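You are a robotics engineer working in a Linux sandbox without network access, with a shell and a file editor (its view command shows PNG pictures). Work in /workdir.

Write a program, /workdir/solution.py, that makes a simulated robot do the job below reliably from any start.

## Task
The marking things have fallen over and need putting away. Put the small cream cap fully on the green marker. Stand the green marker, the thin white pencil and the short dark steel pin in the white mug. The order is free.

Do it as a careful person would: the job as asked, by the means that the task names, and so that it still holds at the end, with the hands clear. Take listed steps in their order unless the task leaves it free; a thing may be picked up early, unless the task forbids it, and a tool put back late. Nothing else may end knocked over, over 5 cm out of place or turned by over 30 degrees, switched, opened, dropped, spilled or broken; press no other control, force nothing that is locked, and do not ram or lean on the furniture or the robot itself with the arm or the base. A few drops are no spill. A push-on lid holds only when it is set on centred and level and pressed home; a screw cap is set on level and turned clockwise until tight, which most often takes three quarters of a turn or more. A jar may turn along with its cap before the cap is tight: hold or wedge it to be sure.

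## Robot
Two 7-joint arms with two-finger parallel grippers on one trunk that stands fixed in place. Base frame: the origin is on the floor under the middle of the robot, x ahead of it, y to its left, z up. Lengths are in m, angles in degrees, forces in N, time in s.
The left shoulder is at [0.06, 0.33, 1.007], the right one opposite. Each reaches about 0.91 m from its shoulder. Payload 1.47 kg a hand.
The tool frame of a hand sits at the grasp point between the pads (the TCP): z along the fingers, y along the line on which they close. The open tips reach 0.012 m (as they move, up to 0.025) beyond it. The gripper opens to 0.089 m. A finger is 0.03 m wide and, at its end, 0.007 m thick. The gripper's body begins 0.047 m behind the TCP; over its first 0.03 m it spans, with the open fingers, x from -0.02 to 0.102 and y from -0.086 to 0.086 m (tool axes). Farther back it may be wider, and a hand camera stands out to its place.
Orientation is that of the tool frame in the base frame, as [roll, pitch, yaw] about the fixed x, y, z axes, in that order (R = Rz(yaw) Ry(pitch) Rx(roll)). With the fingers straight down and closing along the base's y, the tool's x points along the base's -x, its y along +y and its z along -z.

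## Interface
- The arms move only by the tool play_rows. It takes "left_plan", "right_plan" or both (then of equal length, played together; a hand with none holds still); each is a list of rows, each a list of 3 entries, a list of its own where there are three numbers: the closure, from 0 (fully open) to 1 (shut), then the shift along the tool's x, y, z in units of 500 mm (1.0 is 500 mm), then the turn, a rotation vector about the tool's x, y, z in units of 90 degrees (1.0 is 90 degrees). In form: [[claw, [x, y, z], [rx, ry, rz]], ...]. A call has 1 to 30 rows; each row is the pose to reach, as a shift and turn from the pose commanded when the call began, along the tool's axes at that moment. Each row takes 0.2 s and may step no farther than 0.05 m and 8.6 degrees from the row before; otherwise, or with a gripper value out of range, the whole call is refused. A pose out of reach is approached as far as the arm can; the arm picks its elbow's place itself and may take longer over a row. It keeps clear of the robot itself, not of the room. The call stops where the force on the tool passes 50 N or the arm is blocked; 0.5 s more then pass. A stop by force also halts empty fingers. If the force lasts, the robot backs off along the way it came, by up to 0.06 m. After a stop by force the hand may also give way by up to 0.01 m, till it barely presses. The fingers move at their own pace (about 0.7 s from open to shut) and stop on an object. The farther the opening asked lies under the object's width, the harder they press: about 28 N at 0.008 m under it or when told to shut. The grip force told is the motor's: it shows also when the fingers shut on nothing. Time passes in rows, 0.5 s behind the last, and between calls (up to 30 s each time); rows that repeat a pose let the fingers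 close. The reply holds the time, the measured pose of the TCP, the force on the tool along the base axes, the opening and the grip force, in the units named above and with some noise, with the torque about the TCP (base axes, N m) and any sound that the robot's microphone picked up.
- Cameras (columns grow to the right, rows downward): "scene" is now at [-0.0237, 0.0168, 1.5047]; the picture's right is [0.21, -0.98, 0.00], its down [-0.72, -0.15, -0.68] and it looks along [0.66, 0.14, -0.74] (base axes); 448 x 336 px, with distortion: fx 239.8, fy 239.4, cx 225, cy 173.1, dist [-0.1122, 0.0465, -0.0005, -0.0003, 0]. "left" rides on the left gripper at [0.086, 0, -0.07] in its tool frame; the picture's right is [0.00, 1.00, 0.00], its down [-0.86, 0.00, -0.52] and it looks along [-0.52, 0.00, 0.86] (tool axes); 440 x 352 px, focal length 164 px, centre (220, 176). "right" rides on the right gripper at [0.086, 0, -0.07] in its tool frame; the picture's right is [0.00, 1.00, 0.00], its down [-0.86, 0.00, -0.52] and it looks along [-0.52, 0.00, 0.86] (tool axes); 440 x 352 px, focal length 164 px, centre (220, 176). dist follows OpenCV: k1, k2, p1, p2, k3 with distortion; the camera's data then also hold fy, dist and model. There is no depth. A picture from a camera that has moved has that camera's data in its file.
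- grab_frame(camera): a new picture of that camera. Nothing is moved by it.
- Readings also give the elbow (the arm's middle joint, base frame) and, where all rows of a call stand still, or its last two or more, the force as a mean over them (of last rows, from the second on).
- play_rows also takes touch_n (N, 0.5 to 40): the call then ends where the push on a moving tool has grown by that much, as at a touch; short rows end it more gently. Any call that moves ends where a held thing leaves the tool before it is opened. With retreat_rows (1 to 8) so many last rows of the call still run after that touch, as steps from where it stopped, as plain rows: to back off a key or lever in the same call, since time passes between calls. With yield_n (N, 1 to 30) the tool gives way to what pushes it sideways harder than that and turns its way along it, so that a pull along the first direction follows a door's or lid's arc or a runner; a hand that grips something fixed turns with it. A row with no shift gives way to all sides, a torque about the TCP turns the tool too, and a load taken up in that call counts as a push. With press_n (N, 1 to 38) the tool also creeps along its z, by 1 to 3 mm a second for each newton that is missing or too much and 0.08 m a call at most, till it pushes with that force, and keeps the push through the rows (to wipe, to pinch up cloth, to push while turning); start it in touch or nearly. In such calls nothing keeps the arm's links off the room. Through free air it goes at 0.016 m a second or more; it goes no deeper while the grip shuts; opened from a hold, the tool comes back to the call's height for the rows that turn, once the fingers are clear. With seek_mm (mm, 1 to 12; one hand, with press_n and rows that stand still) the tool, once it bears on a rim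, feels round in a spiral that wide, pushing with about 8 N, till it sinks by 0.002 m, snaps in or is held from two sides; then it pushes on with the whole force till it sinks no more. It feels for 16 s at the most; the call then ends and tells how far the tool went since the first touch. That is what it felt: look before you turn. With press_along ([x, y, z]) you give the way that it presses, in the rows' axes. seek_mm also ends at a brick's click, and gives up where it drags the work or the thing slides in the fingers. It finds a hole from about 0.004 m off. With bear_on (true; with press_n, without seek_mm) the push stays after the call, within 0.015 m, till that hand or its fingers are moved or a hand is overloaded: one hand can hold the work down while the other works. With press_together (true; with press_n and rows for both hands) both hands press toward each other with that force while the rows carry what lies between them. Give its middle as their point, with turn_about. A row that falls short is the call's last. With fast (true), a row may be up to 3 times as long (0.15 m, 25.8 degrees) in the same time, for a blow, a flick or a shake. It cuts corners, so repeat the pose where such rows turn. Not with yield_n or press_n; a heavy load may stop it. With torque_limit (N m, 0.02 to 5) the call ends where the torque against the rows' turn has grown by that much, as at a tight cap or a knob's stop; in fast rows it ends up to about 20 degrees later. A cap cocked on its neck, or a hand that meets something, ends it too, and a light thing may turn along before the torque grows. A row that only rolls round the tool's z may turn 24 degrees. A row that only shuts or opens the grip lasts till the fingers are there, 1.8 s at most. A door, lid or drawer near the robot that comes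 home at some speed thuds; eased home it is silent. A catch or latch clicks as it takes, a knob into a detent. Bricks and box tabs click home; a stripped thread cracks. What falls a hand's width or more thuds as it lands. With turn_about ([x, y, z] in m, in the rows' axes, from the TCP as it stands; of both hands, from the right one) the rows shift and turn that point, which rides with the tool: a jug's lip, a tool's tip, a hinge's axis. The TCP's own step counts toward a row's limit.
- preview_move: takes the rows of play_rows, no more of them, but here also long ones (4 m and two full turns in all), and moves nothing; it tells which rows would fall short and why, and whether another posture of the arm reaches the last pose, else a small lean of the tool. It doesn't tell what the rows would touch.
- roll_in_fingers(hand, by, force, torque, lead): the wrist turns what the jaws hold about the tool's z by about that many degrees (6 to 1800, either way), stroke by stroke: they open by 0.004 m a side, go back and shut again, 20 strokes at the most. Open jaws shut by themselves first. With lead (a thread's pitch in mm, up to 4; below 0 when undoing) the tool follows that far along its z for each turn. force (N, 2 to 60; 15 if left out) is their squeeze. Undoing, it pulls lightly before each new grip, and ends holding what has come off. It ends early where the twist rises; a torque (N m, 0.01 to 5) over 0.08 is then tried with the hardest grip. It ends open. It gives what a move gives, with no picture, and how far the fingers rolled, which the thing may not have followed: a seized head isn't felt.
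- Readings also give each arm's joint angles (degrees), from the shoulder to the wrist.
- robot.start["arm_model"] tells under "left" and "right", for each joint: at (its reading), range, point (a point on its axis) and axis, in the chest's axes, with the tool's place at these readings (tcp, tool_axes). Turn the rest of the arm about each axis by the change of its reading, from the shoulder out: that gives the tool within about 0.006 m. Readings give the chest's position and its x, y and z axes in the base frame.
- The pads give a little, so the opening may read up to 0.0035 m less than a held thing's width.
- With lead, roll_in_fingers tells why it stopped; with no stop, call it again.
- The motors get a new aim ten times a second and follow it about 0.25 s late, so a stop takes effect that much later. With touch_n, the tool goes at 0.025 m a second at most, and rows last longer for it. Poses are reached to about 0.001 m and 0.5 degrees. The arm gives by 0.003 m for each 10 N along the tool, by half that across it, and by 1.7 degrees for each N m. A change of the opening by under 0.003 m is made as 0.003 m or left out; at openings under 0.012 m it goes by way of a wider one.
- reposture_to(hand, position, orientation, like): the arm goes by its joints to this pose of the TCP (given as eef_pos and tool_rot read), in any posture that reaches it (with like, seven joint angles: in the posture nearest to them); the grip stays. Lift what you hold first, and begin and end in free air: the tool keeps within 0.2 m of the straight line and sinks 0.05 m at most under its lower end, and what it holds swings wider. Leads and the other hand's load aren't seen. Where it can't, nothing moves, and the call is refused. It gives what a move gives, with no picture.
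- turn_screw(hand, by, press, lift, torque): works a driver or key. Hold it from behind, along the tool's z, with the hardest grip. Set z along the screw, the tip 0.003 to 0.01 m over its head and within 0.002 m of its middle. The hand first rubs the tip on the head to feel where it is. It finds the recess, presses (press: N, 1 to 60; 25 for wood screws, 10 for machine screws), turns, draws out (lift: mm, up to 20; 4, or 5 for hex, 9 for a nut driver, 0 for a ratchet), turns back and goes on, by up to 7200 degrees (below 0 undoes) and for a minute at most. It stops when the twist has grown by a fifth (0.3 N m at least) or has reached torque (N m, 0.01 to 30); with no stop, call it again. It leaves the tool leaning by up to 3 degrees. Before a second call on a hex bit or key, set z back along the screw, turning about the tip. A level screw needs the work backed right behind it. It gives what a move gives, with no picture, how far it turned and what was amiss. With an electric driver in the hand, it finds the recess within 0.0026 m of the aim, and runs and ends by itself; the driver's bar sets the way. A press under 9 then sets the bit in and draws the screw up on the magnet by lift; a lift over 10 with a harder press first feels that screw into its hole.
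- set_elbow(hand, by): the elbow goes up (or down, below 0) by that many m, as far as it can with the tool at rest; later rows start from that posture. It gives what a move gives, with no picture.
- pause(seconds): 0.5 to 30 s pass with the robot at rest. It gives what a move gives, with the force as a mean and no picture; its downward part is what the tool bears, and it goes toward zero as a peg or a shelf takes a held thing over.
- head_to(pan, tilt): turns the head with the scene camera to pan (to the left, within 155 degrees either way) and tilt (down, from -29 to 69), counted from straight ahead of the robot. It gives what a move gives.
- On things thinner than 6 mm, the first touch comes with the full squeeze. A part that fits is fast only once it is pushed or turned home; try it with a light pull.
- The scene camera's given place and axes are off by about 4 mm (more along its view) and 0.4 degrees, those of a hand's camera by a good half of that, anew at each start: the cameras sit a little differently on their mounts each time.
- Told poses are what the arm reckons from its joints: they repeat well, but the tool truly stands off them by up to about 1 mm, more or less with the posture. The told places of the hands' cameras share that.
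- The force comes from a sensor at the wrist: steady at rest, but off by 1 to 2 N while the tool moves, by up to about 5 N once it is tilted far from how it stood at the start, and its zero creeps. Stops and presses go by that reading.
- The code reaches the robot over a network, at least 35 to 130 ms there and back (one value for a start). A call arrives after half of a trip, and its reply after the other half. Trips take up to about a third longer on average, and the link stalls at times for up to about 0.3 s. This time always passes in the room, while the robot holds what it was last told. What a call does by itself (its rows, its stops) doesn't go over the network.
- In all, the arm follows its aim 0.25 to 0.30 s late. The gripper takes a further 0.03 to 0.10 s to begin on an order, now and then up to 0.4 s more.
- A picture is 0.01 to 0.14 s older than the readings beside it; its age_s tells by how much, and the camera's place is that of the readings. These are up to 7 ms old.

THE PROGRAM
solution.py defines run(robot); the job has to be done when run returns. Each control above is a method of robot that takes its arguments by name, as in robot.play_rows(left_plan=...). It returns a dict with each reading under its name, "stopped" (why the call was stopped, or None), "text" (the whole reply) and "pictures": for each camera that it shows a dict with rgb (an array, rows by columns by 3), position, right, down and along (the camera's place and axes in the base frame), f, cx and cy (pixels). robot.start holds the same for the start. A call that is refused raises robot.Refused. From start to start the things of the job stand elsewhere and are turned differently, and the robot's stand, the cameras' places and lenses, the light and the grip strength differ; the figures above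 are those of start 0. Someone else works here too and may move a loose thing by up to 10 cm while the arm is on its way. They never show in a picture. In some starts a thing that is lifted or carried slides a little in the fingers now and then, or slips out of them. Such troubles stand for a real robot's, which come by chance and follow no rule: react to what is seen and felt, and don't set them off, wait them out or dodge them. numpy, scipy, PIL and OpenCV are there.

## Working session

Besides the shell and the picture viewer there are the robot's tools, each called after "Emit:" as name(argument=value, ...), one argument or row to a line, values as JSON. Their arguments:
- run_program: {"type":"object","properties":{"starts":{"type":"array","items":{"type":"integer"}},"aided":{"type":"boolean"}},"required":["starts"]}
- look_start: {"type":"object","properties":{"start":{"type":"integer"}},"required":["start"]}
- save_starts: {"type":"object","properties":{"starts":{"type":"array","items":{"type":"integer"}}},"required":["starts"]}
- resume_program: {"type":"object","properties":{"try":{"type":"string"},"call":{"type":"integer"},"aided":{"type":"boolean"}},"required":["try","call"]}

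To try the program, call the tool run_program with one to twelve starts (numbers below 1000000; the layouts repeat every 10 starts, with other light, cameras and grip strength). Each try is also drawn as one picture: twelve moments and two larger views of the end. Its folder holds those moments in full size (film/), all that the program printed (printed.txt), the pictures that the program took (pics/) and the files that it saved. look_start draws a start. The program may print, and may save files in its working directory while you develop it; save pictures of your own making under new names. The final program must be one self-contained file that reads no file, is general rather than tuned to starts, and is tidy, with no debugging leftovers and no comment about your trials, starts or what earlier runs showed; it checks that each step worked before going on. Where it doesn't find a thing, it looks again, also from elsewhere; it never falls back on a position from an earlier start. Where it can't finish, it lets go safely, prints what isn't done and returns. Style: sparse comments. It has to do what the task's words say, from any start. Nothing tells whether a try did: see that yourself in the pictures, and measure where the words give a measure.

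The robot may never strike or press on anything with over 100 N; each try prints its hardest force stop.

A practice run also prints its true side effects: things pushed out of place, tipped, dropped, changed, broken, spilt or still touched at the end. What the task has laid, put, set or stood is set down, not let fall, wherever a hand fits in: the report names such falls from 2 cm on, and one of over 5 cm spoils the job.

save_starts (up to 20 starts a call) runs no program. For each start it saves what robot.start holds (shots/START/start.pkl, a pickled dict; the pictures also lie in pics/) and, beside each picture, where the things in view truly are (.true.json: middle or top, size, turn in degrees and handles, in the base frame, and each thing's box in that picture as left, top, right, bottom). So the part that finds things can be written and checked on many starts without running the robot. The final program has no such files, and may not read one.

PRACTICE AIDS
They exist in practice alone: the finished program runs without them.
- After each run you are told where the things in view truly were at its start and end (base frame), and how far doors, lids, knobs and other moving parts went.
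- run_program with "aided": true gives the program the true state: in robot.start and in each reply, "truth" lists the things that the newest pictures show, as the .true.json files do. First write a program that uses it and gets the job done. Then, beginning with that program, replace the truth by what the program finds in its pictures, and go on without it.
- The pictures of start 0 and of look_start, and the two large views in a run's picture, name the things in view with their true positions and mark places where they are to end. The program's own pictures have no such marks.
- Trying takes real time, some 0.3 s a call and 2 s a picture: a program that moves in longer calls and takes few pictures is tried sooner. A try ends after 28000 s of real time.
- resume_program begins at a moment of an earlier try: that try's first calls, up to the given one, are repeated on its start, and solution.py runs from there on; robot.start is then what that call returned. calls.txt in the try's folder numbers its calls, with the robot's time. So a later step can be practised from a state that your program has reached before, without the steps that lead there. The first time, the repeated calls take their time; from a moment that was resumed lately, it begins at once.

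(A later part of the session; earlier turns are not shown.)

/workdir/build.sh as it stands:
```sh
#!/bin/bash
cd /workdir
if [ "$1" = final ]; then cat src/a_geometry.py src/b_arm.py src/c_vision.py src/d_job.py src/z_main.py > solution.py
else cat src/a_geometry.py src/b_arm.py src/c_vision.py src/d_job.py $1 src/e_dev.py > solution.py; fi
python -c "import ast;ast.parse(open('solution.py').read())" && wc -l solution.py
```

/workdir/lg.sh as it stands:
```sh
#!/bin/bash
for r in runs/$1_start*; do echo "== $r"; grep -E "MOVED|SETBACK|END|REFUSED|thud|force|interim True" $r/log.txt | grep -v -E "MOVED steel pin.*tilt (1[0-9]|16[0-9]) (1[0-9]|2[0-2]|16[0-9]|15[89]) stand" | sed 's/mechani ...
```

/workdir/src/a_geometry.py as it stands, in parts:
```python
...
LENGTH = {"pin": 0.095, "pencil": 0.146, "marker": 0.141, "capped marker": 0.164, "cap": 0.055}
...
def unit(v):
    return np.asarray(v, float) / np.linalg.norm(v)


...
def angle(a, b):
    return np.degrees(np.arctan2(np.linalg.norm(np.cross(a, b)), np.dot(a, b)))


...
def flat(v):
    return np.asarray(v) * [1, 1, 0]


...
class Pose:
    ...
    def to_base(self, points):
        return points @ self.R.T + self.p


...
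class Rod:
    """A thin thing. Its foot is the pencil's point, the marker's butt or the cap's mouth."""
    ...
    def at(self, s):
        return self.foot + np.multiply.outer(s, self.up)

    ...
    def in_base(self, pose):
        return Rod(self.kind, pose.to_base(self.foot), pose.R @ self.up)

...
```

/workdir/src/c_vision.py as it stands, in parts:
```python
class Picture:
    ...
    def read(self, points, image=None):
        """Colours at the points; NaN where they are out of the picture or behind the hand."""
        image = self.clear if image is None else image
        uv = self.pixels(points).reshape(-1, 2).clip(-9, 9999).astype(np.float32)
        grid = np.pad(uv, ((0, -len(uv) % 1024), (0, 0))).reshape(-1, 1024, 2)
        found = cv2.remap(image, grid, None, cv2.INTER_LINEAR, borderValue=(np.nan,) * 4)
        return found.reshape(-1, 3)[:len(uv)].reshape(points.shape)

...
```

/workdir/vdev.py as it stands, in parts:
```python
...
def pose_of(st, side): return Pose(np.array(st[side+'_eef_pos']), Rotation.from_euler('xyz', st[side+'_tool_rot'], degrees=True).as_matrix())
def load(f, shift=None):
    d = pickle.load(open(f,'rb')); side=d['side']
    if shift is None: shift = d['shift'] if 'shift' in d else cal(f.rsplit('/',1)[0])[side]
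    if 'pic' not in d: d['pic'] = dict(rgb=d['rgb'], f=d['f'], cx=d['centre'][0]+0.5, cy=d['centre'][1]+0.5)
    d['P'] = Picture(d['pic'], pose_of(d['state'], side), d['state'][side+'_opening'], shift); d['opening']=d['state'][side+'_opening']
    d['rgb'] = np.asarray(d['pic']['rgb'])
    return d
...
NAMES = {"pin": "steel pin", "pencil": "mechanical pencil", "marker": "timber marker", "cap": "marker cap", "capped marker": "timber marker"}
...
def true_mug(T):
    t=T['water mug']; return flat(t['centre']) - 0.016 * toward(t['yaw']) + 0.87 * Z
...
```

```bash
cd /workdir && for r in runs/02[0-9]_* runs/03[0-9]_*; do [ -f $r/log.txt ] || continue; grep -B3 -A0 "slipped out" $r/log.txt | grep -q . || continue; python - "$r" <<'EOF'
import sys,re
L=open(sys.argv[1]+'/log.txt').read().splitlines()
for i,l in enumerate(L):
    if 'slipped out' in l and not any('FAULT drop' in x for x in L[max(0,i-6):i]):
        g=[x for x in L[:i] if 'done grasp' in x][-1]
        print(sys.argv[1],g.split()[0],l[:90],'|',[x[:110] for x in L[max(0,i-3):i] if 'heard' in x][-1:])
EOF
done; ls runs | cut -c1-3 | uniq -c | tr '\n' ' '
```

```text
runs/031_start59 [39] [89] SETBACK grasp the pin slipped out of the left hand | ['[89] heard None stop stopped in row 4 (left hand): the held thing left the tool; the commanded pose is now the']
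runs/031_start60 [41] [45] SETBACK cap_marker the cap slipped out of the right hand | ['[45] heard thud stop stopped in row 4 (right hand): the held thing left the tool; the commanded pose is now th']
runs/034_start64 [113] [114] SETBACK stand the pin slipped out of the right hand | ['[114] heard None stop stopped in row 9 (right hand): the held thing left the tool; the commanded pose is now t']
runs/034_start64 [172] [203] SETBACK grasp the pencil slipped out of the left hand | ['[203] heard None stop stopped in row 4 (left hand): the held thing left the tool; the commanded pose is now th']
runs/034_start65 [42] [54] SETBACK cap_marker the cap slipped out of the right hand | []
runs/034_start72 [43] [77] SETBACK put_down the capped marker slipped out of the left hand | []
runs/036_start74 [320] [357] SETBACK put_down the pin slipped out of the left hand | ['[357] heard thud stop stopped in row 23 (left hand): the held thing left the tool; the commanded pose is now t']
runs/036_start76 [87] [133] SETBACK grasp the capped marker slipped out of the right hand | ['[133] heard None stop stopped in row 4 (right hand): the held thing left the tool; the commanded pose is now t']
runs/036_start79 [189] [190] SETBACK stand the pin slipped out of the left hand | ['[190] heard None stop stopped in row 1 (left hand): the held thing left the tool; the commanded pose is now th']
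runs/036_start80 [122] [124] SETBACK cap_marker the marker slipped out of the left hand | ['[124] heard None stop stopped in row 11 (left hand): the held thing left the tool; the commanded pose is now t']
      1 002       1 003       1 004       1 005       1 006       1 007       1 008      12 009       1 010      10 011       1 012       1 013       6 014       1 015       1 016       1 017       1 018       1 019       1 020       1 021       1 022       1 023      10 024       1 025       1 026       1 027       1 028       1 029      10 030       8 031       1 032      10 033      10 034       1 035       8 036 
```

```bash
cd /workdir && ./build.sh /tmp/none.py
```

```text
1499 solution.py
```

Emit:
run_program(
  starts=[82,83,84,85,86,87,88,89,90,91,92,93],
  aided=true,
)

```text
start 82: the program ran to its end; ended at 288 s after 187 calls; force stops 0; side effects: none; picture: runs/037_start82/film.png
truly, at the start (base frame, m): timber marker middle [0.521, 0.109, 0.876], turned -90.0 degrees; water mug middle [0.691, 0.088, 0.91], turned 169.0 degrees; mechanical pencil middle [0.493, -0.011, 0.874], turned -90.0 degrees; steel pin middle [0.497, -0.11, 0.875], turned -90.0 degrees; marker cap middle [0.53, -0.181, 0.897], turned -90.0 degrees
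truly, at the end (base frame, m): timber marker middle [0.699, 0.055, 0.945], turned -135.0 degrees; water mug middle [0.693, 0.088, 0.91], turned 168.0 degrees; mechanical pencil middle [0.74, 0.078, 0.947], turned -141.0 degrees; steel pin middle [0.72, 0.065, 0.921], turned -162.0 degrees; pale end board middle [0.683, 0.335, 0.879], turned -128.0 degrees; marker cap middle [0.695, 0.047, 1.01], turned -148.0 degrees

start 83: the program ran to its end; ended at 301 s after 190 calls; force stops 0; side effects: none; picture: runs/037_start83/film.png
truly, at the start (base frame, m): timber marker middle [0.571, 0.209, 0.876], turned -90.0 degrees; water mug middle [0.723, 0.044, 0.91], turned 83.0 degrees; mechanical pencil middle [0.543, 0.089, 0.874], turned -90.0 degrees; steel pin middle [0.547, -0.01, 0.875], turned -90.0 degrees; marker cap middle [0.58, -0.081, 0.897], turned -90.0 degrees
truly, at the end (base frame, m): timber marker middle [0.75, 0.019, 0.945], turned -132.0 degrees; water mug middle [0.722, 0.042, 0.91], turned 83.0 degrees; mechanical pencil middle [0.699, 0.023, 0.93], turned -116.0 degrees; steel pin middle [0.732, 0.007, 0.921], turned 44.0 degrees; pale end board middle [0.733, 0.435, 0.879], turned -128.0 degrees

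start 84: the program ran to its end; ended at 297 s after 176 calls; force stops 0; side effects: none; picture: runs/037_start84/film.png
truly, at the start (base frame, m): timber marker middle [0.521, 0.159, 0.876], turned -90.0 degrees; water mug middle [0.687, -0.006, 0.91], turned -157.0 degrees; mechanical pencil middle [0.493, 0.039, 0.874], turned -90.0 degrees; steel pin middle [0.497, -0.06, 0.875], turned -90.0 degrees; marker cap middle [0.53, -0.131, 0.897], turned -90.0 degrees
truly, at the end (base frame, m): timber marker middle [0.683, -0.03, 0.945], turned -140.0 degrees; water mug middle [0.686, -0.01, 0.91], turned -156.0 degrees; mechanical pencil middle [0.715, -0.034, 0.947], turned -146.0 degrees; steel pin middle [0.712, 0.016, 0.921], turned -46.0 degrees; pale end board middle [0.683, 0.385, 0.879], turned -128.0 degrees; marker cap middle [0.678, -0.037, 1.01], turned -154.0 degrees

start 85: the program ran to its end; ended at 323 s after 194 calls; force stops 0; side effects: none; picture: runs/037_start85/film.png
truly, at the start (base frame, m): timber marker middle [0.471, 0.209, 0.876], turned -90.0 degrees; water mug middle [0.587, -0.067, 0.91], turned -50.0 degrees; mechanical pencil middle [0.443, 0.089, 0.874], turned -90.0 degrees; steel pin middle [0.447, -0.01, 0.875], turned -90.0 degrees; marker cap middle [0.48, -0.081, 0.897], turned -90.0 degrees
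truly, at the end (base frame, m): timber marker middle [0.56, -0.081, 0.945], turned 167.0 degrees; water mug middle [0.587, -0.067, 0.91], turned -51.0 degrees; mechanical pencil middle [0.605, -0.073, 0.947], turned -155.0 degrees; steel pin middle [0.584, -0.077, 0.92], turned -179.0 degrees; pale end board middle [0.633, 0.435, 0.879], turned -128.0 degrees; marker cap middle [0.556, -0.088, 1.01], turned -131.0 degrees
the pin has moved; looking again

start 86: the program ran to its end; ended at 292 s after 177 calls; force stops 0; side effects: none; picture: runs/037_start86/film.png
truly, at the start (base frame, m): timber marker middle [0.521, 0.159, 0.876], turned -90.0 degrees; water mug middle [0.659, -0.048, 0.91], turned 91.0 degrees; mechanical pencil middle [0.493, 0.039, 0.874], turned -90.0 degrees; steel pin middle [0.498, -0.06, 0.875], turned -90.0 degrees; marker cap middle [0.53, -0.131, 0.897], turned -90.0 degrees
truly, at the end (base frame, m): timber marker middle [0.654, -0.077, 0.932], turned -174.0 degrees; water mug middle [0.659, -0.045, 0.91], turned 89.0 degrees; mechanical pencil middle [0.675, -0.03, 0.946], turned -44.0 degrees; steel pin middle [0.669, -0.081, 0.921], turned 41.0 degrees; pale end board middle [0.683, 0.385, 0.879], turned -128.0 degrees; marker cap middle [0.669, -0.116, 0.982], turned 174.0 degrees

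start 87: the program ran to its end; ended at 325 s after 202 calls; force stops 0; side effects: none; picture: runs/037_start87/film.png
truly, at the start (base frame, m): timber marker middle [0.571, 0.159, 0.876], turned -90.0 degrees; water mug middle [0.741, 0.015, 0.91], turned 37.0 degrees; mechanical pencil middle [0.543, 0.039, 0.874], turned -90.0 degrees; steel pin middle [0.547, -0.06, 0.875], turned -90.0 degrees
truly, at the end (base frame, m): timber marker middle [0.714, -0.021, 0.945], turned -141.0 degrees; water mug middle [0.741, 0.015, 0.91], turned 37.0 degrees; mechanical pencil middle [0.745, -0.024, 0.947], turned -150.0 degrees; steel pin middle [0.74, 0.027, 0.921], turned -40.0 degrees; pale end board middle [0.733, 0.385, 0.879], turned -128.0 degrees; marker cap middle [0.708, -0.028, 1.01], turned -153.0 degrees

start 88: the program ran to its end; ended at 311 s after 193 calls; force stops 0; side effects: none; picture: runs/037_start88/film.png
truly, at the start (base frame, m): timber marker middle [0.521, 0.159, 0.876], turned -90.0 degrees; water mug middle [0.684, -0.114, 0.91], turned 117.0 degrees; mechanical pencil middle [0.493, 0.039, 0.874], turned -90.0 degrees; steel pin middle [0.497, -0.06, 0.875], turned -90.0 degrees; marker cap middle [0.53, -0.131, 0.897], turned -90.0 degrees
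truly, at the end (base frame, m): timber marker middle [0.721, -0.12, 0.945], turned -25.0 degrees; water mug middle [0.684, -0.109, 0.91], turned 116.0 degrees; mechanical pencil middle [0.69, -0.089, 0.947], turned -33.0 degrees; steel pin middle [0.708, -0.106, 0.921], turned -59.0 degrees; pale end board middle [0.683, 0.385, 0.879], turned -128.0 degrees; marker cap middle [0.73, -0.122, 1.01], turned -42.0 degrees

start 89: the program ran to its end; ended at 342 s after 208 calls; force stops 0; side effects: none; picture: runs/037_start89/film.png
truly, at the start (base frame, m): timber marker middle [0.521, 0.109, 0.876], turned -90.0 degrees; water mug middle [0.641, -0.198, 0.91], turned -14.0 degrees; mechanical pencil middle [0.493, -0.011, 0.874], turned -90.0 degrees; steel pin middle [0.497, -0.11, 0.875], turned -90.0 degrees; marker cap middle [0.53, -0.181, 0.897], turned -90.0 degrees
truly, at the end (base frame, m): timber marker middle [0.656, -0.203, 0.945], turned -35.0 degrees; water mug middle [0.641, -0.197, 0.91], turned -14.0 degrees; mechanical pencil middle [0.65, -0.17, 0.947], turned -44.0 degrees; steel pin middle [0.633, -0.216, 0.921], turned 30.0 degrees; marker cap middle [0.663, -0.205, 1.01], turned 43.0 degrees; pale end board middle [0.683, 0.335, 0.879], turned -128.0 degrees
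the pencil has moved; looking again

start 90: the program ran to its end; ended at 400 s after 255 calls; force stops 0; side effects: none; picture: runs/037_start90/film.png
truly, at the start (base frame, m): timber marker middle [0.521, 0.159, 0.876], turned -90.0 degrees; water mug middle [0.679, -0.086, 0.91], turned -148.0 degrees; mechanical pencil middle [0.493, 0.039, 0.874], turned -90.0 degrees; steel pin middle [0.497, -0.06, 0.875], turned -90.0 degrees; marker cap middle [0.53, -0.131, 0.897], turned -90.0 degrees
truly, at the end (base frame, m): timber marker middle [0.683, -0.048, 0.945], turned -20.0 degrees; water mug middle [0.679, -0.086, 0.91], turned -147.0 degrees; mechanical pencil middle [0.727, -0.077, 0.947], turned -36.0 degrees; steel pin middle [0.703, -0.058, 0.92], turned 167.0 degrees; pale end board middle [0.683, 0.385, 0.879], turned -128.0 degrees; marker cap middle [0.682, -0.042, 1.01], turned -30.0 degrees
the pin has moved; looking again
the pencil slipped out of the left hand; looking again

start 91: the program ran to its end; ended at 281 s after 174 calls; force stops 0; side effects: none; picture: runs/037_start91/film.png
truly, at the start (base frame, m): timber marker middle [0.571, 0.209, 0.876], turned -90.0 degrees; water mug middle [0.734, -0.041, 0.91], turned -142.0 degrees; mechanical pencil middle [0.543, 0.089, 0.874], turned -90.0 degrees; steel pin middle [0.548, -0.01, 0.875], turned -90.0 degrees; marker cap middle [0.58, -0.081, 0.897], turned -90.0 degrees
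truly, at the end (base frame, m): timber marker middle [0.747, -0.065, 0.945], turned -151.0 degrees; water mug middle [0.735, -0.043, 0.91], turned -142.0 degrees; mechanical pencil middle [0.733, -0.034, 0.928], turned -25.0 degrees; steel pin middle [0.758, -0.012, 0.921], turned -44.0 degrees; pale end board middle [0.733, 0.435, 0.879], turned -128.0 degrees; marker cap middle [0.746, -0.073, 1.01], turned -162.0 degrees

start 92: the program ran to its end; ended at 304 s after 182 calls; force stops 0; side effects: none; picture: runs/037_start92/film.png
truly, at the start (base frame, m): timber marker middle [0.521, 0.109, 0.876], turned -90.0 degrees; water mug middle [0.691, 0.088, 0.91], turned 169.0 degrees; mechanical pencil middle [0.493, -0.011, 0.874], turned -90.0 degrees; steel pin middle [0.498, -0.11, 0.875], turned -90.0 degrees; marker cap middle [0.53, -0.181, 0.897], turned -90.0 degrees
truly, at the end (base frame, m): timber marker middle [0.735, 0.082, 0.945], turned -129.0 degrees; water mug middle [0.69, 0.086, 0.91], turned 169.0 degrees; mechanical pencil middle [0.695, 0.05, 0.947], turned -146.0 degrees; steel pin middle [0.717, 0.062, 0.921], turned -163.0 degrees; pale end board middle [0.683, 0.335, 0.879], turned -128.0 degrees; marker cap middle [0.743, 0.082, 1.01], turned -141.0 degrees

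start 93: the program ran to its end; ended at 395 s after 251 calls; force stops 0; side effects: none; picture: runs/037_start93/film.png
truly, at the start (base frame, m): timber marker middle [0.571, 0.209, 0.876], turned -90.0 degrees; water mug middle [0.723, 0.044, 0.91], turned 83.0 degrees; mechanical pencil middle [0.543, 0.089, 0.874], turned -90.0 degrees; steel pin middle [0.547, -0.01, 0.875], turned -90.0 degrees; marker cap middle [0.58, -0.081, 0.897], turned -90.0 degrees
truly, at the end (base frame, m): timber marker middle [0.716, -0.001, 0.945], turned -54.0 degrees; water mug middle [0.725, 0.044, 0.91], turned 82.0 degrees; mechanical pencil middle [0.756, 0.028, 0.947], turned -144.0 degrees; steel pin middle [0.735, 0.009, 0.921], turned 40.0 degrees; pale end board middle [0.733, 0.435, 0.879], turned -128.0 degrees
the marker slipped out of the left hand; looking again
```

```bash
cd /workdir && ./lg.sh 037 30
```

```text
== runs/037_start82
[105] MOVED steel pin [0.717, 0.068, 0.922] -> [0.719, 0.065, 0.921] yaw -162.0 -162.0 tilt 15 18 let_go stand
[187] END {'marker': (7, 0.874), 'mug': (0, 0.87), 'pencil': (6, 0.873), 'pin': (18, 0.874), 'cap': (7, 0.981), 'plate': (0, 0.857)} low 1.1031 cpu 28
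== runs/037_start83
[76] MOVED marker [0.55, 0.155, 0.88] -> [0.55, 0.155, 0.877] yaw -89.0 -90.0 tilt 87 89 put_down g
[102] MOVED steel pin [0.731, 0.012, 0.921] -> [0.733, 0.008, 0.921] yaw 43.0 43.0 tilt 165 162 let_go stand
[133] MOVED water mug [0.723, 0.044, 0.91] -> [0.721, 0.042, 0.91] yaw 83.0 83.0 tilt 0 0 let_go stand
[134] MOVED pencil [0.704, -0.003, 0.947] -> [0.699, 0.02, 0.931] yaw -151.0 -117.0 tilt 6 40 let_go stand
[135] MOVED pencil [0.699, 0.02, 0.931] -> [0.699, 0.023, 0.93] yaw -117.0 -116.0 tilt 40 41 let_go stand
[190] END {'marker': (7, 0.874), 'mug': (0, 0.87), 'pencil': (41, 0.871), 'pin': (162, 0.874), 'cap': (7, 0.981)} low 1.154 cpu 26 time 300.8
== runs/037_start84
[101] MOVED steel pin [0.712, 0.017, 0.922] -> [0.714, 0.02, 0.921] yaw -47.0 -47.0 tilt 15 18 let_go stand
[160] MOVED water mug [0.688, -0.007, 0.91] -> [0.686, -0.01, 0.91] yaw -157.0 -156.0 tilt 0 0 let_go stand
[160] MOVED pencil [0.716, -0.031, 0.947] -> [0.715, -0.034, 0.947] yaw -147.0 -146.0 tilt 7 7 let_go stand
[160] MOVED steel pin [0.714, 0.018, 0.921] -> [0.712, 0.016, 0.921] yaw -47.0 -46.0 tilt 18 18 let_go stand
[176] END {'marker': (7, 0.874), 'mug': (0, 0.87), 'pencil': (7, 0.874), 'pin': (18, 0.874), 'cap': (7, 0.981), 'plate': (0, 0.857)} low 1.232 cpu 27 
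== runs/037_start85
[70] MOVED marker [0.446, 0.155, 0.877] -> [0.446, 0.159, 0.877] yaw -90.0 -90.0 tilt 89 89 put_down g
[76] MOVED steel pin [0.447, -0.01, 0.875] -> [0.476, 0.042, 0.875] yaw -90.0 -79.0 tilt 90 90 travel go
[77] MOVED steel pin [0.476, 0.042, 0.875] -> [0.474, 0.05, 0.875] yaw -79.0 101.0 tilt 90 90 settle grasp
[78] SETBACK grasp the pin has moved
[119] MOVED steel pin [0.582, -0.073, 0.921] -> [0.583, -0.077, 0.92] yaw -179.0 -178.0 tilt 164 160 let_go stand
[194] END {'marker': (7, 0.874), 'mug': (0, 0.87), 'pencil': (6, 0.873), 'pin': (160, 0.874), 'cap': (7, 0.981)} low 1.2439 cpu 35 time 322.9
== runs/037_start86
[126] MOVED water mug [0.66, -0.047, 0.91] -> [0.661, -0.044, 0.91] yaw 90.0 89.0 tilt 0 0 let_go stand
[126] MOVED steel pin [0.67, -0.084, 0.921] -> [0.67, -0.081, 0.921] yaw 41.0 40.0 tilt 163 163 let_go stand
[162] MOVED marker [0.632, -0.075, 0.945] -> [0.654, -0.077, 0.932] yaw -138.0 -174.0 tilt 8 40 let_go stand
[177] END {'marker': (40, 0.872), 'mug': (0, 0.87), 'pencil': (8, 0.873), 'pin': (163, 0.874), 'cap': (40, 0.954)} low 1.2252 cpu 23 time 292.4
== runs/037_start87
[109] MOVED steel pin [0.739, 0.023, 0.922] -> [0.74, 0.027, 0.921] yaw -40.0 -40.0 tilt 15 19 let_go stand
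[115] done choose_grasp pencil left pencil interim True cost 1.29 yaw -0
[202] END {'marker': (7, 0.874), 'mug': (0, 0.87), 'pencil': (4, 0.874), 'pin': (19, 0.874), 'cap': (7, 0.981), 'plate': (0, 0.857)} low 1.087 cpu 28 
== runs/037_start88
[78] MOVED marker [0.499, 0.105, 0.88] -> [0.499, 0.104, 0.877] yaw -89.0 -90.0 tilt 87 89 put_down g
[136] MOVED water mug [0.684, -0.112, 0.91] -> [0.684, -0.109, 0.91] yaw 118.0 116.0 tilt 0 0 let_go stand
[193] END {'marker': (7, 0.874), 'mug': (0, 0.87), 'pencil': (6, 0.874), 'pin': (18, 0.874), 'cap': (7, 0.981)} low 1.121 cpu 26 time 310.9
== runs/037_start89
[78] MOVED marker [0.5, 0.055, 0.88] -> [0.5, 0.055, 0.877] yaw -89.0 -90.0 tilt 87 89 put_down g
[106] MOVED steel pin [0.631, -0.214, 0.921] -> [0.633, -0.217, 0.921] yaw 32.0 31.0 tilt 165 162 let_go stand
[117] MOVED pencil [0.493, -0.011, 0.874] -> [0.468, -0.069, 0.874] yaw -90.0 -90.0 tilt 90 90 travel go
[118] MOVED pencil [0.468, -0.069, 0.874] -> [0.457, -0.095, 0.874] yaw -90.0 -90.0 tilt 90 90 settle grasp
[120] SETBACK grasp the pencil has moved
[208] END {'marker': (7, 0.874), 'mug': (0, 0.87), 'pencil': (6, 0.874), 'pin': (162, 0.874), 'cap': (7, 0.981)} low 1.1519 cpu 37 time 342.3
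== runs/037_start90
[82] MOVED pencil [0.493, 0.039, 0.874] -> [0.491, 0.041, 0.874] yaw -90.0 -90.0 tilt 90 90 travel go
[91] MOVED steel pin [0.497, -0.06, 0.875] -> [0.52, 0.002, 0.875] yaw -90.0 102.0 tilt 90 90 travel go
[92] MOVED pencil [0.491, 0.041, 0.874] -> [0.49, 0.049, 0.874] yaw -90.0 -80.0 tilt 90 90 settle grasp
[92] MOVED steel pin [0.52, 0.002, 0.875] -> [0.515, 0.037, 0.875] yaw 102.0 101.0 tilt 90 90 settle grasp
[94] SETBACK grasp the pin has moved
[112] done choose_grasp pin left pencil interim True cost 1.51 yaw 9
[114] done choose_grasp pin left pencil interim True cost 1.52 yaw 9
[126] SETBACK put_down the pencil slipped out of the left hand
[173] MOVED steel pin [0.701, -0.062, 0.921] -> [0.703, -0.058, 0.92] yaw 167.0 167.0 tilt 15 19 let_go stand
[255] END {'marker': (7, 0.874), 'mug': (0, 0.87), 'pencil': (6, 0.873), 'pin': (19, 0.874), 'cap': (7, 0.981)} low 1.149 cpu 54 time 400.2
== runs/037_start91
[102] MOVED steel pin [0.756, -0.013, 0.922] -> [0.757, -0.01, 0.921] yaw -44.0 -44.0 tilt 14 17 let_go stand
[130] MOVED pencil [0.764, -0.063, 0.947] -> [0.755, -0.066, 0.946] yaw -147.0 -146.0 tilt 6 9 let_go stand
[131] MOVED pencil [0.755, -0.066, 0.946] -> [0.733, -0.034, 0.928] yaw -146.0 -24.0 tilt 9 43 let_go stand
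[174] END {'marker': (6, 0.874), 'mug': (0, 0.87), 'pencil': (43, 0.871), 'pin': (17, 0.874), 'cap': (6, 0.981)} low 1.1758 cpu 22 time 280.5
== runs/037_start92
[96] MOVED steel pin [0.716, 0.067, 0.922] -> [0.718, 0.064, 0.921] yaw -163.0 -163.0 tilt 15 18 let_go stand
[182] END {'marker': (7, 0.874), 'mug': (0, 0.87), 'pencil': (6, 0.873), 'pin': (18, 0.874), 'cap': (7, 0.981), 'plate': (0, 0.857)} low 1.1181 cpu 25
== runs/037_start93
[43] SETBACK cap_marker the marker slipped out of the left hand
[163] MOVED steel pin [0.73, 0.012, 0.921] -> [0.733, 0.009, 0.921] yaw 41.0 41.0 tilt 165 161 let_go stand
[251] END {'marker': (7, 0.874), 'mug': (0, 0.87), 'pencil': (6, 0.873), 'pin': (161, 0.874), 'cap': (7, 0.981)} low 1.1272 cpu 40 time 394.6
```

View /workdir/runs/037_start83/film.png

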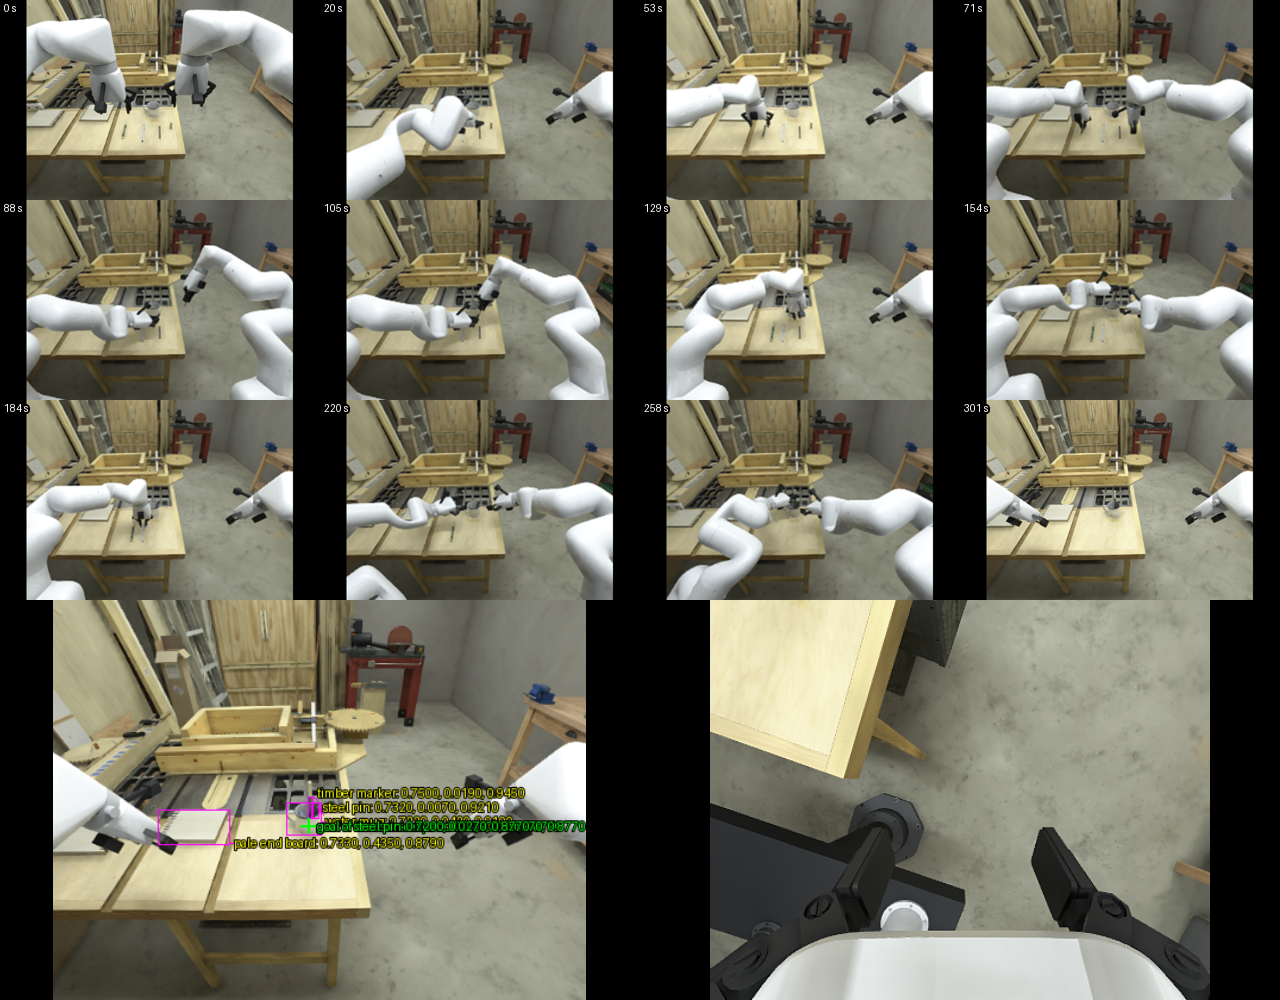

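```bash
cd /workdir && cat > t22.py <<'EOF'
from vdev import *
import itertools, sys
rows=[]
for run in sorted(sum([glob.glob(f'runs/{p}_*') for p in sys.argv[1:]],[])):
    fs=sorted(glob.glob(run+'/p*.pkl'))
    for tag,g in itertools.groupby(fs,key=lambda f:f.split('_',2)[-1][:-4]):
        g=list(g)
        if tag!='stand' or len(g)<4: continue
        a,b=(pickle.load(open(f,'rb')) for f in (g[-3],g[-1]))
        if b['loads'] or not a['loads']: continue
        (side,(kind,foot,up)),=a['loads'].items()
        if kind=='pin': continue
        pose=pose_of(a['state'],side); r=Rod(kind,foot,up).in_base(pose); m=true_mug(a['truth']); t=a['truth'][NAMES[kind]]; e=b['truth'][NAMES[kind]]
        lean=unit(flat(r.up)); L=LENGTH['marker' if kind!='pencil' else kind]
        err=np.array(t['centre'])-r.at(L/2); pad=(pose.to_base(0.018*Z)-r.foot)@r.up
        tf=r.foot+err*pad/(pad-L/2)
        lat=np.cross(Z,lean)
        rows.append((kind[:6],run[5:],side,round(angle(r.up,Z),1),t['tilt'],e['tilt'],'y·lean',round(abs(lean@pose.R[:,1]),2),'z·lean',round(lean@pose.R[:,2],2),'err along,lat',np.round(np.array([err@lean,err@lat])*1000,1).tolist(),'mugerr',np.round(np.array([(a['mug']-m)@lean,(a['mug']-m)@lat])*1000,1).tolist(),'mugmoved',round(np.linalg.norm(true_mug(b['truth'])-m)*1000,1)))
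for r in sorted(rows,key=lambda r:(r[0],r[5]>20,r[7])): print(*r)
EOF
python t22.py 030 031 034 036 037
```

```text
capped 034_start69 right 6.8 6 6 y·lean 0.01 z·lean 0.99 err along,lat [0.7, 1.0] mugerr [0.2, -0.9] mugmoved 0.0
capped 036_start79 right 6.7 6 7 y·lean 0.05 z·lean 0.99 err along,lat [0.0, -0.1] mugerr [-0.1, -0.9] mugmoved 0.0
capped 036_start80 right 6.8 6 7 y·lean 0.05 z·lean 0.99 err along,lat [0.7, 0.5] mugerr [-1.4, 2.0] mugmoved 0.0
capped 037_start91 left 6.7 6 6 y·lean 0.31 z·lean 0.94 err along,lat [-0.8, 0.6] mugerr [0.6, -0.8] mugmoved 0.0
capped 030_start49 right 7.0 6 8 y·lean 0.37 z·lean 0.92 err along,lat [-0.1, -0.1] mugerr [0.2, 0.0] mugmoved 1.0
capped 030_start46 left 7.3 7 4 y·lean 0.45 z·lean 0.88 err along,lat [1.3, -0.9] mugerr [0.5, -1.7] mugmoved 3.3
capped 031_start63 left 7.0 6 7 y·lean 0.51 z·lean 0.85 err along,lat [0.5, -1.1] mugerr [-1.1, 2.8] mugmoved 0.0
capped 030_start45 left 6.8 6 7 y·lean 0.6 z·lean 0.79 err along,lat [-0.5, 0.2] mugerr [1.6, -0.6] mugmoved 1.4
capped 031_start62 left 6.9 7 8 y·lean 0.6 z·lean -0.79 err along,lat [0.7, -0.7] mugerr [2.2, 0.6] mugmoved 2.0
capped 030_start43 left 6.9 7 7 y·lean 0.63 z·lean 0.77 err along,lat [0.2, -1.0] mugerr [-1.2, 2.6] mugmoved 0.0
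capped 037_start83 left 7.1 7 7 y·lean 0.63 z·lean 0.77 err along,lat [-0.1, -0.1] mugerr [-0.1, 0.7] mugmoved 1.0
capped 034_start71 left 6.9 7 7 y·lean 0.65 z·lean 0.75 err along,lat [0.4, 0.1] mugerr [2.1, -1.6] mugmoved 1.8
capped 037_start93 left 7.1 7 7 y·lean 0.68 z·lean 0.73 err along,lat [-0.3, 0.6] mugerr [-0.5, 1.2] mugmoved 0.0
capped 034_start73 left 6.8 6 7 y·lean 0.7 z·lean 0.7 err along,lat [0.1, 0.7] mugerr [0.9, -0.6] mugmoved 3.2
capped 030_start42 left 7.0 6 9 y·lean 0.72 z·lean 0.69 err along,lat [0.7, -0.9] mugerr [-0.8, -0.3] mugmoved 0.3
capped 037_start85 left 7.0 7 7 y·lean 0.72 z·lean 0.68 err along,lat [1.3, 0.2] mugerr [-0.4, -0.5] mugmoved 0.0
capped 037_start88 right 7.1 7 7 y·lean 0.73 z·lean 0.67 err along,lat [0.6, 1.6] mugerr [-1.5, 1.6] mugmoved 0.0
capped 037_start90 right 6.9 7 7 y·lean 0.73 z·lean 0.68 err along,lat [-0.1, -0.3] mugerr [-0.5, 1.5] mugmoved 0.0
capped 030_start48 right 7.2 7 7 y·lean 0.74 z·lean 0.67 err along,lat [1.1, -0.4] mugerr [-1.4, 0.9] mugmoved 2.0
capped 031_start58 right 6.8 7 7 y·lean 0.74 z·lean 0.66 err along,lat [-0.1, 0.4] mugerr [0.2, 0.8] mugmoved 2.3
capped 037_start82 left 7.1 7 7 y·lean 0.74 z·lean 0.66 err along,lat [0.6, -0.1] mugerr [-0.6, -1.7] mugmoved 0.0
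capped 030_start41 left 6.9 7 6 y·lean 0.75 z·lean 0.65 err along,lat [-0.6, 0.0] mugerr [0.1, -0.0] mugmoved 0.0
capped 030_start44 left 7.3 7 7 y·lean 0.76 z·lean 0.64 err along,lat [-0.5, -0.4] mugerr [-1.5, -1.7] mugmoved 0.0
capped 034_start70 right 7.0 7 7 y·lean 0.77 z·lean 0.63 err along,lat [0.2, 0.8] mugerr [-0.8, -0.7] mugmoved 1.4
capped 037_start92 left 7.0 7 7 y·lean 0.78 z·lean 0.62 err along,lat [-0.4, -1.5] mugerr [-1.7, -0.7] mugmoved 0.0
capped 031_start57 left 6.7 6 7 y·lean 0.81 z·lean 0.57 err along,lat [1.5, 0.3] mugerr [0.7, -0.3] mugmoved 1.2
capped 036_start78 right 6.9 7 7 y·lean 0.82 z·lean 0.56 err along,lat [-0.2, -0.3] mugerr [2.1, 1.6] mugmoved 1.4
capped 036_start81 left 7.1 7 7 y·lean 0.82 z·lean 0.56 err along,lat [-0.3, 0.4] mugerr [0.7, -1.1] mugmoved 0.0
capped 037_start84 left 6.8 6 7 y·lean 0.82 z·lean 0.57 err along,lat [1.1, -0.2] mugerr [2.9, -2.5] mugmoved 3.5
capped 037_start87 left 6.8 6 7 y·lean 0.83 z·lean 0.54 err along,lat [0.4, 0.1] mugerr [-0.6, -0.0] mugmoved 0.0
capped 037_start89 right 7.0 7 7 y·lean 0.86 z·lean 0.5 err along,lat [-0.6, 0.5] mugerr [0.9, -1.3] mugmoved 0.0
capped 031_start59 right 7.3 10 9 y·lean 0.88 z·lean 0.46 err along,lat [1.2, -0.0] mugerr [-1.9, -1.1] mugmoved 0.0
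capped 031_start61 left 7.1 7 7 y·lean 0.89 z·lean 0.43 err along,lat [0.8, 0.0] mugerr [1.5, -0.8] mugmoved 1.0
capped 034_start72 left 7.2 7 7 y·lean 0.91 z·lean 0.39 err along,lat [0.3, -0.4] mugerr [-1.5, 2.4] mugmoved 1.2
capped 036_start76 right 7.1 7 7 y·lean 0.93 z·lean 0.35 err along,lat [1.0, -0.0] mugerr [-0.5, 1.9] mugmoved 0.0
capped 034_start66 left 6.7 7 7 y·lean 0.94 z·lean 0.33 err along,lat [-1.6, -0.1] mugerr [0.3, -0.6] mugmoved 1.2
capped 036_start77 left 6.9 7 7 y·lean 0.94 z·lean 0.3 err along,lat [0.5, -0.0] mugerr [0.6, 1.3] mugmoved 0.0
capped 030_start50 left 7.2 7 8 y·lean 0.95 z·lean 0.28 err along,lat [-0.1, -0.1] mugerr [-0.6, -1.0] mugmoved 0.0
capped 036_start74 right 7.2 7 7 y·lean 0.96 z·lean 0.22 err along,lat [0.4, -1.0] mugerr [-0.2, 1.7] mugmoved 1.7
capped 031_start56 left 6.9 7 19 y·lean 0.99 z·lean 0.05 err along,lat [-0.8, -0.2] mugerr [-2.0, -0.3] mugmoved 0.0
capped 036_start75 right 7.0 7 7 y·lean 0.99 z·lean -0.04 err along,lat [-1.0, 1.1] mugerr [-0.2, -0.6] mugmoved 1.4
capped 030_start47 left 6.8 7 42 y·lean 0.9 z·lean 0.42 err along,lat [0.2, 0.7] mugerr [-0.2, -0.2] mugmoved 1.4
capped 031_start60 right 7.0 9 41 y·lean 0.92 z·lean 0.36 err along,lat [4.1, -0.1] mugerr [0.1, 1.6] mugmoved 4.0
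capped 037_start86 left 6.9 8 40 y·lean 0.99 z·lean 0.06 err along,lat [0.4, -0.8] mugerr [0.7, 0.2] mugmoved 2.2
pencil 037_start87 left 6.2 5 4 y·lean 0.01 z·lean 0.99 err along,lat [-0.9, -0.4] mugerr [0.2, 0.3] mugmoved 0.0
pencil 031_start59 right 6.0 6 6 y·lean 0.02 z·lean 0.99 err along,lat [0.4, 0.9] mugerr [0.5, -0.8] mugmoved 2.5
pencil 030_start47 left 3.6 4 4 y·lean 0.03 z·lean 1.0 err along,lat [0.4, 0.7] mugerr [0.6, -0.4] mugmoved 3.7
pencil 036_start74 left 5.9 6 6 y·lean 0.05 z·lean 0.99 err along,lat [-0.2, 1.2] mugerr [-0.1, -3.0] mugmoved 0.0
pencil 031_start61 left 6.1 6 6 y·lean 0.06 z·lean 0.99 err along,lat [-0.1, -0.3] mugerr [0.1, -1.1] mugmoved 1.1
pencil 034_start66 right 6.0 6 6 y·lean 0.06 z·lean 0.99 err along,lat [-0.3, 0.2] mugerr [1.1, 0.5] mugmoved 2.1
pencil 036_start76 right 6.1 6 6 y·lean 0.06 z·lean 0.99 err along,lat [0.0, -0.2] mugerr [1.7, 0.4] mugmoved 2.6
pencil 036_start78 right 6.2 6 6 y·lean 0.06 z·lean 0.99 err along,lat [0.0, 0.9] mugerr [0.4, 2.2] mugmoved 2.8
pencil 034_start67 left 5.7 6 6 y·lean 0.07 z·lean 0.99 err along,lat [1.5, -0.8] mugerr [-0.3, 0.7] mugmoved 1.2
pencil 037_start84 left 6.1 6 6 y·lean 0.07 z·lean 0.99 err along,lat [0.1, -0.3] mugerr [-0.3, -2.8] mugmoved 1.4
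pencil 031_start57 left 6.1 6 6 y·lean 0.08 z·lean 0.99 err along,lat [-0.2, 0.3] mugerr [-0.5, 0.2] mugmoved 1.0
pencil 037_start89 right 5.6 6 6 y·lean 0.08 z·lean 0.99 err along,lat [1.3, 0.1] mugerr [-0.7, -0.3] mugmoved 1.0
pencil 036_start81 left 5.7 6 6 y·lean 0.09 z·lean 0.99 err along,lat [0.6, 1.0] mugerr [1.3, -0.8] mugmoved 2.2
pencil 037_start86 right 6.2 6 7 y·lean 0.09 z·lean 0.99 err along,lat [1.4, 1.2] mugerr [2.0, 0.9] mugmoved 4.3
pencil 031_start56 right 6.0 6 6 y·lean 0.11 z·lean 0.99 err along,lat [0.5, 1.2] mugerr [0.2, -0.1] mugmoved 1.0
pencil 034_start65 left 6.1 6 6 y·lean 0.12 z·lean 0.99 err along,lat [0.5, 0.4] mugerr [-0.5, -0.5] mugmoved 0.0
pencil 036_start75 left 6.0 6 6 y·lean 0.13 z·lean 0.99 err along,lat [1.4, -0.1] mugerr [-1.2, 0.0] mugmoved 0.0
pencil 034_start70 right 5.8 6 6 y·lean 0.16 z·lean 0.98 err along,lat [0.5, 1.6] mugerr [-0.4, -0.7] mugmoved 2.2
pencil 030_start50 right 3.9 4 2 y·lean 0.19 z·lean 0.98 err along,lat [0.9, 0.9] mugerr [0.9, 0.5] mugmoved 1.4
pencil 037_start82 left 5.7 6 6 y·lean 0.56 z·lean 0.82 err along,lat [-0.4, 0.6] mugerr [-0.1, -0.2] mugmoved 2.0
pencil 034_start68 right 6.0 6 6 y·lean 0.57 z·lean 0.81 err along,lat [0.1, 0.6] mugerr [1.5, -0.1] mugmoved 2.8
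pencil 031_start58 right 6.0 6 6 y·lean 0.58 z·lean 0.81 err along,lat [1.0, 0.3] mugerr [1.0, 1.1] mugmoved 0.0
pencil 037_start85 left 5.8 6 6 y·lean 0.58 z·lean 0.81 err along,lat [-0.1, 0.0] mugerr [-0.4, -0.5] mugmoved 0.3
pencil 031_start60 right 5.8 6 6 y·lean 0.59 z·lean 0.8 err along,lat [-0.5, 3.8] mugerr [-0.6, -0.6] mugmoved 1.9
pencil 037_start88 right 5.7 6 6 y·lean 0.59 z·lean 0.8 err along,lat [1.1, 0.8] mugerr [2.5, 0.2] mugmoved 4.9
pencil 034_start64 left 6.0 6 7 y·lean 0.65 z·lean 0.76 err along,lat [0.5, 0.2] mugerr [1.1, -0.0] mugmoved 2.8
pencil 034_start73 left 6.1 6 6 y·lean 0.69 z·lean 0.72 err along,lat [0.2, -0.2] mugerr [-1.4, -0.7] mugmoved 0.0
pencil 037_start92 left 6.2 6 6 y·lean 0.73 z·lean 0.68 err along,lat [0.3, 0.3] mugerr [0.4, -1.0] mugmoved 2.2
pencil 030_start48 right 4.2 4 4 y·lean 0.75 z·lean 0.66 err along,lat [0.5, -0.3] mugerr [2.1, 0.5] mugmoved 5.4
pencil 037_start90 right 6.2 6 6 y·lean 0.78 z·lean 0.62 err along,lat [-0.4, 0.1] mugerr [-0.8, -0.9] mugmoved 0.0
pencil 030_start42 left 3.7 4 16 y·lean 0.82 z·lean 0.57 err along,lat [-0.5, -1.6] mugerr [-2.1, -1.9] mugmoved 1.0
pencil 037_start93 left 6.3 6 6 y·lean 0.82 z·lean 0.56 err along,lat [-0.1, -0.1] mugerr [-0.0, -0.4] mugmoved 1.7
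pencil 030_start46 right 4.1 4 7 y·lean 0.84 z·lean 0.54 err along,lat [0.9, 0.6] mugerr [-0.6, 2.8] mugmoved 1.3
pencil 031_start62 left 6.0 6 8 y·lean 0.88 z·lean 0.47 err along,lat [-0.2, 0.6] mugerr [-1.5, -1.3] mugmoved 0.0
pencil 030_start43 left 4.1 4 4 y·lean 0.95 z·lean 0.31 err along,lat [1.3, 1.1] mugerr [-0.7, -1.2] mugmoved 2.7
pencil 034_start71 left 6.0 6 44 y·lean 0.01 z·lean 0.99 err along,lat [1.3, 0.3] mugerr [0.6, -3.0] mugmoved 0.0
pencil 037_start91 left 6.3 6 43 y·lean 0.01 z·lean 0.99 err along,lat [0.1, 0.9] mugerr [1.2, -0.9] mugmoved 2.2
pencil 036_start77 left 6.0 6 43 y·lean 0.05 z·lean 0.99 err along,lat [0.6, 0.6] mugerr [0.0, -0.2] mugmoved 2.5
pencil 034_start69 right 6.0 6 44 y·lean 0.06 z·lean 0.99 err along,lat [1.7, 1.6] mugerr [-0.2, -1.7] mugmoved 0.0
pencil 036_start79 right 5.7 6 44 y·lean 0.06 z·lean 0.99 err along,lat [0.2, -0.2] mugerr [-0.1, 0.9] mugmoved 2.0
pencil 030_start49 right 3.9 4 43 y·lean 0.1 z·lean 0.99 err along,lat [0.4, 0.6] mugerr [0.7, 0.7] mugmoved 5.0
pencil 030_start44 left 4.0 5 43 y·lean 0.11 z·lean 0.99 err along,lat [0.7, -0.3] mugerr [0.7, -2.0] mugmoved 3.3
pencil 036_start80 right 6.0 6 43 y·lean 0.14 z·lean 0.98 err along,lat [0.7, 0.8] mugerr [-0.7, 1.0] mugmoved 2.9
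pencil 030_start45 left 3.8 4 42 y·lean 0.15 z·lean 0.99 err along,lat [0.6, -0.4] mugerr [1.1, 0.1] mugmoved 0.0
pencil 037_start83 left 5.9 6 41 y·lean 0.83 z·lean 0.54 err along,lat [1.4, 0.1] mugerr [-0.6, -0.0] mugmoved 2.8
pencil 030_start41 left 4.0 4 41 y·lean 0.85 z·lean 0.52 err along,lat [0.8, 0.5] mugerr [-0.2, -0.5] mugmoved 4.4
pencil 031_start63 left 6.1 6 42 y·lean 0.85 z·lean 0.51 err along,lat [0.1, -0.0] mugerr [-1.2, 0.9] mugmoved 1.0
```

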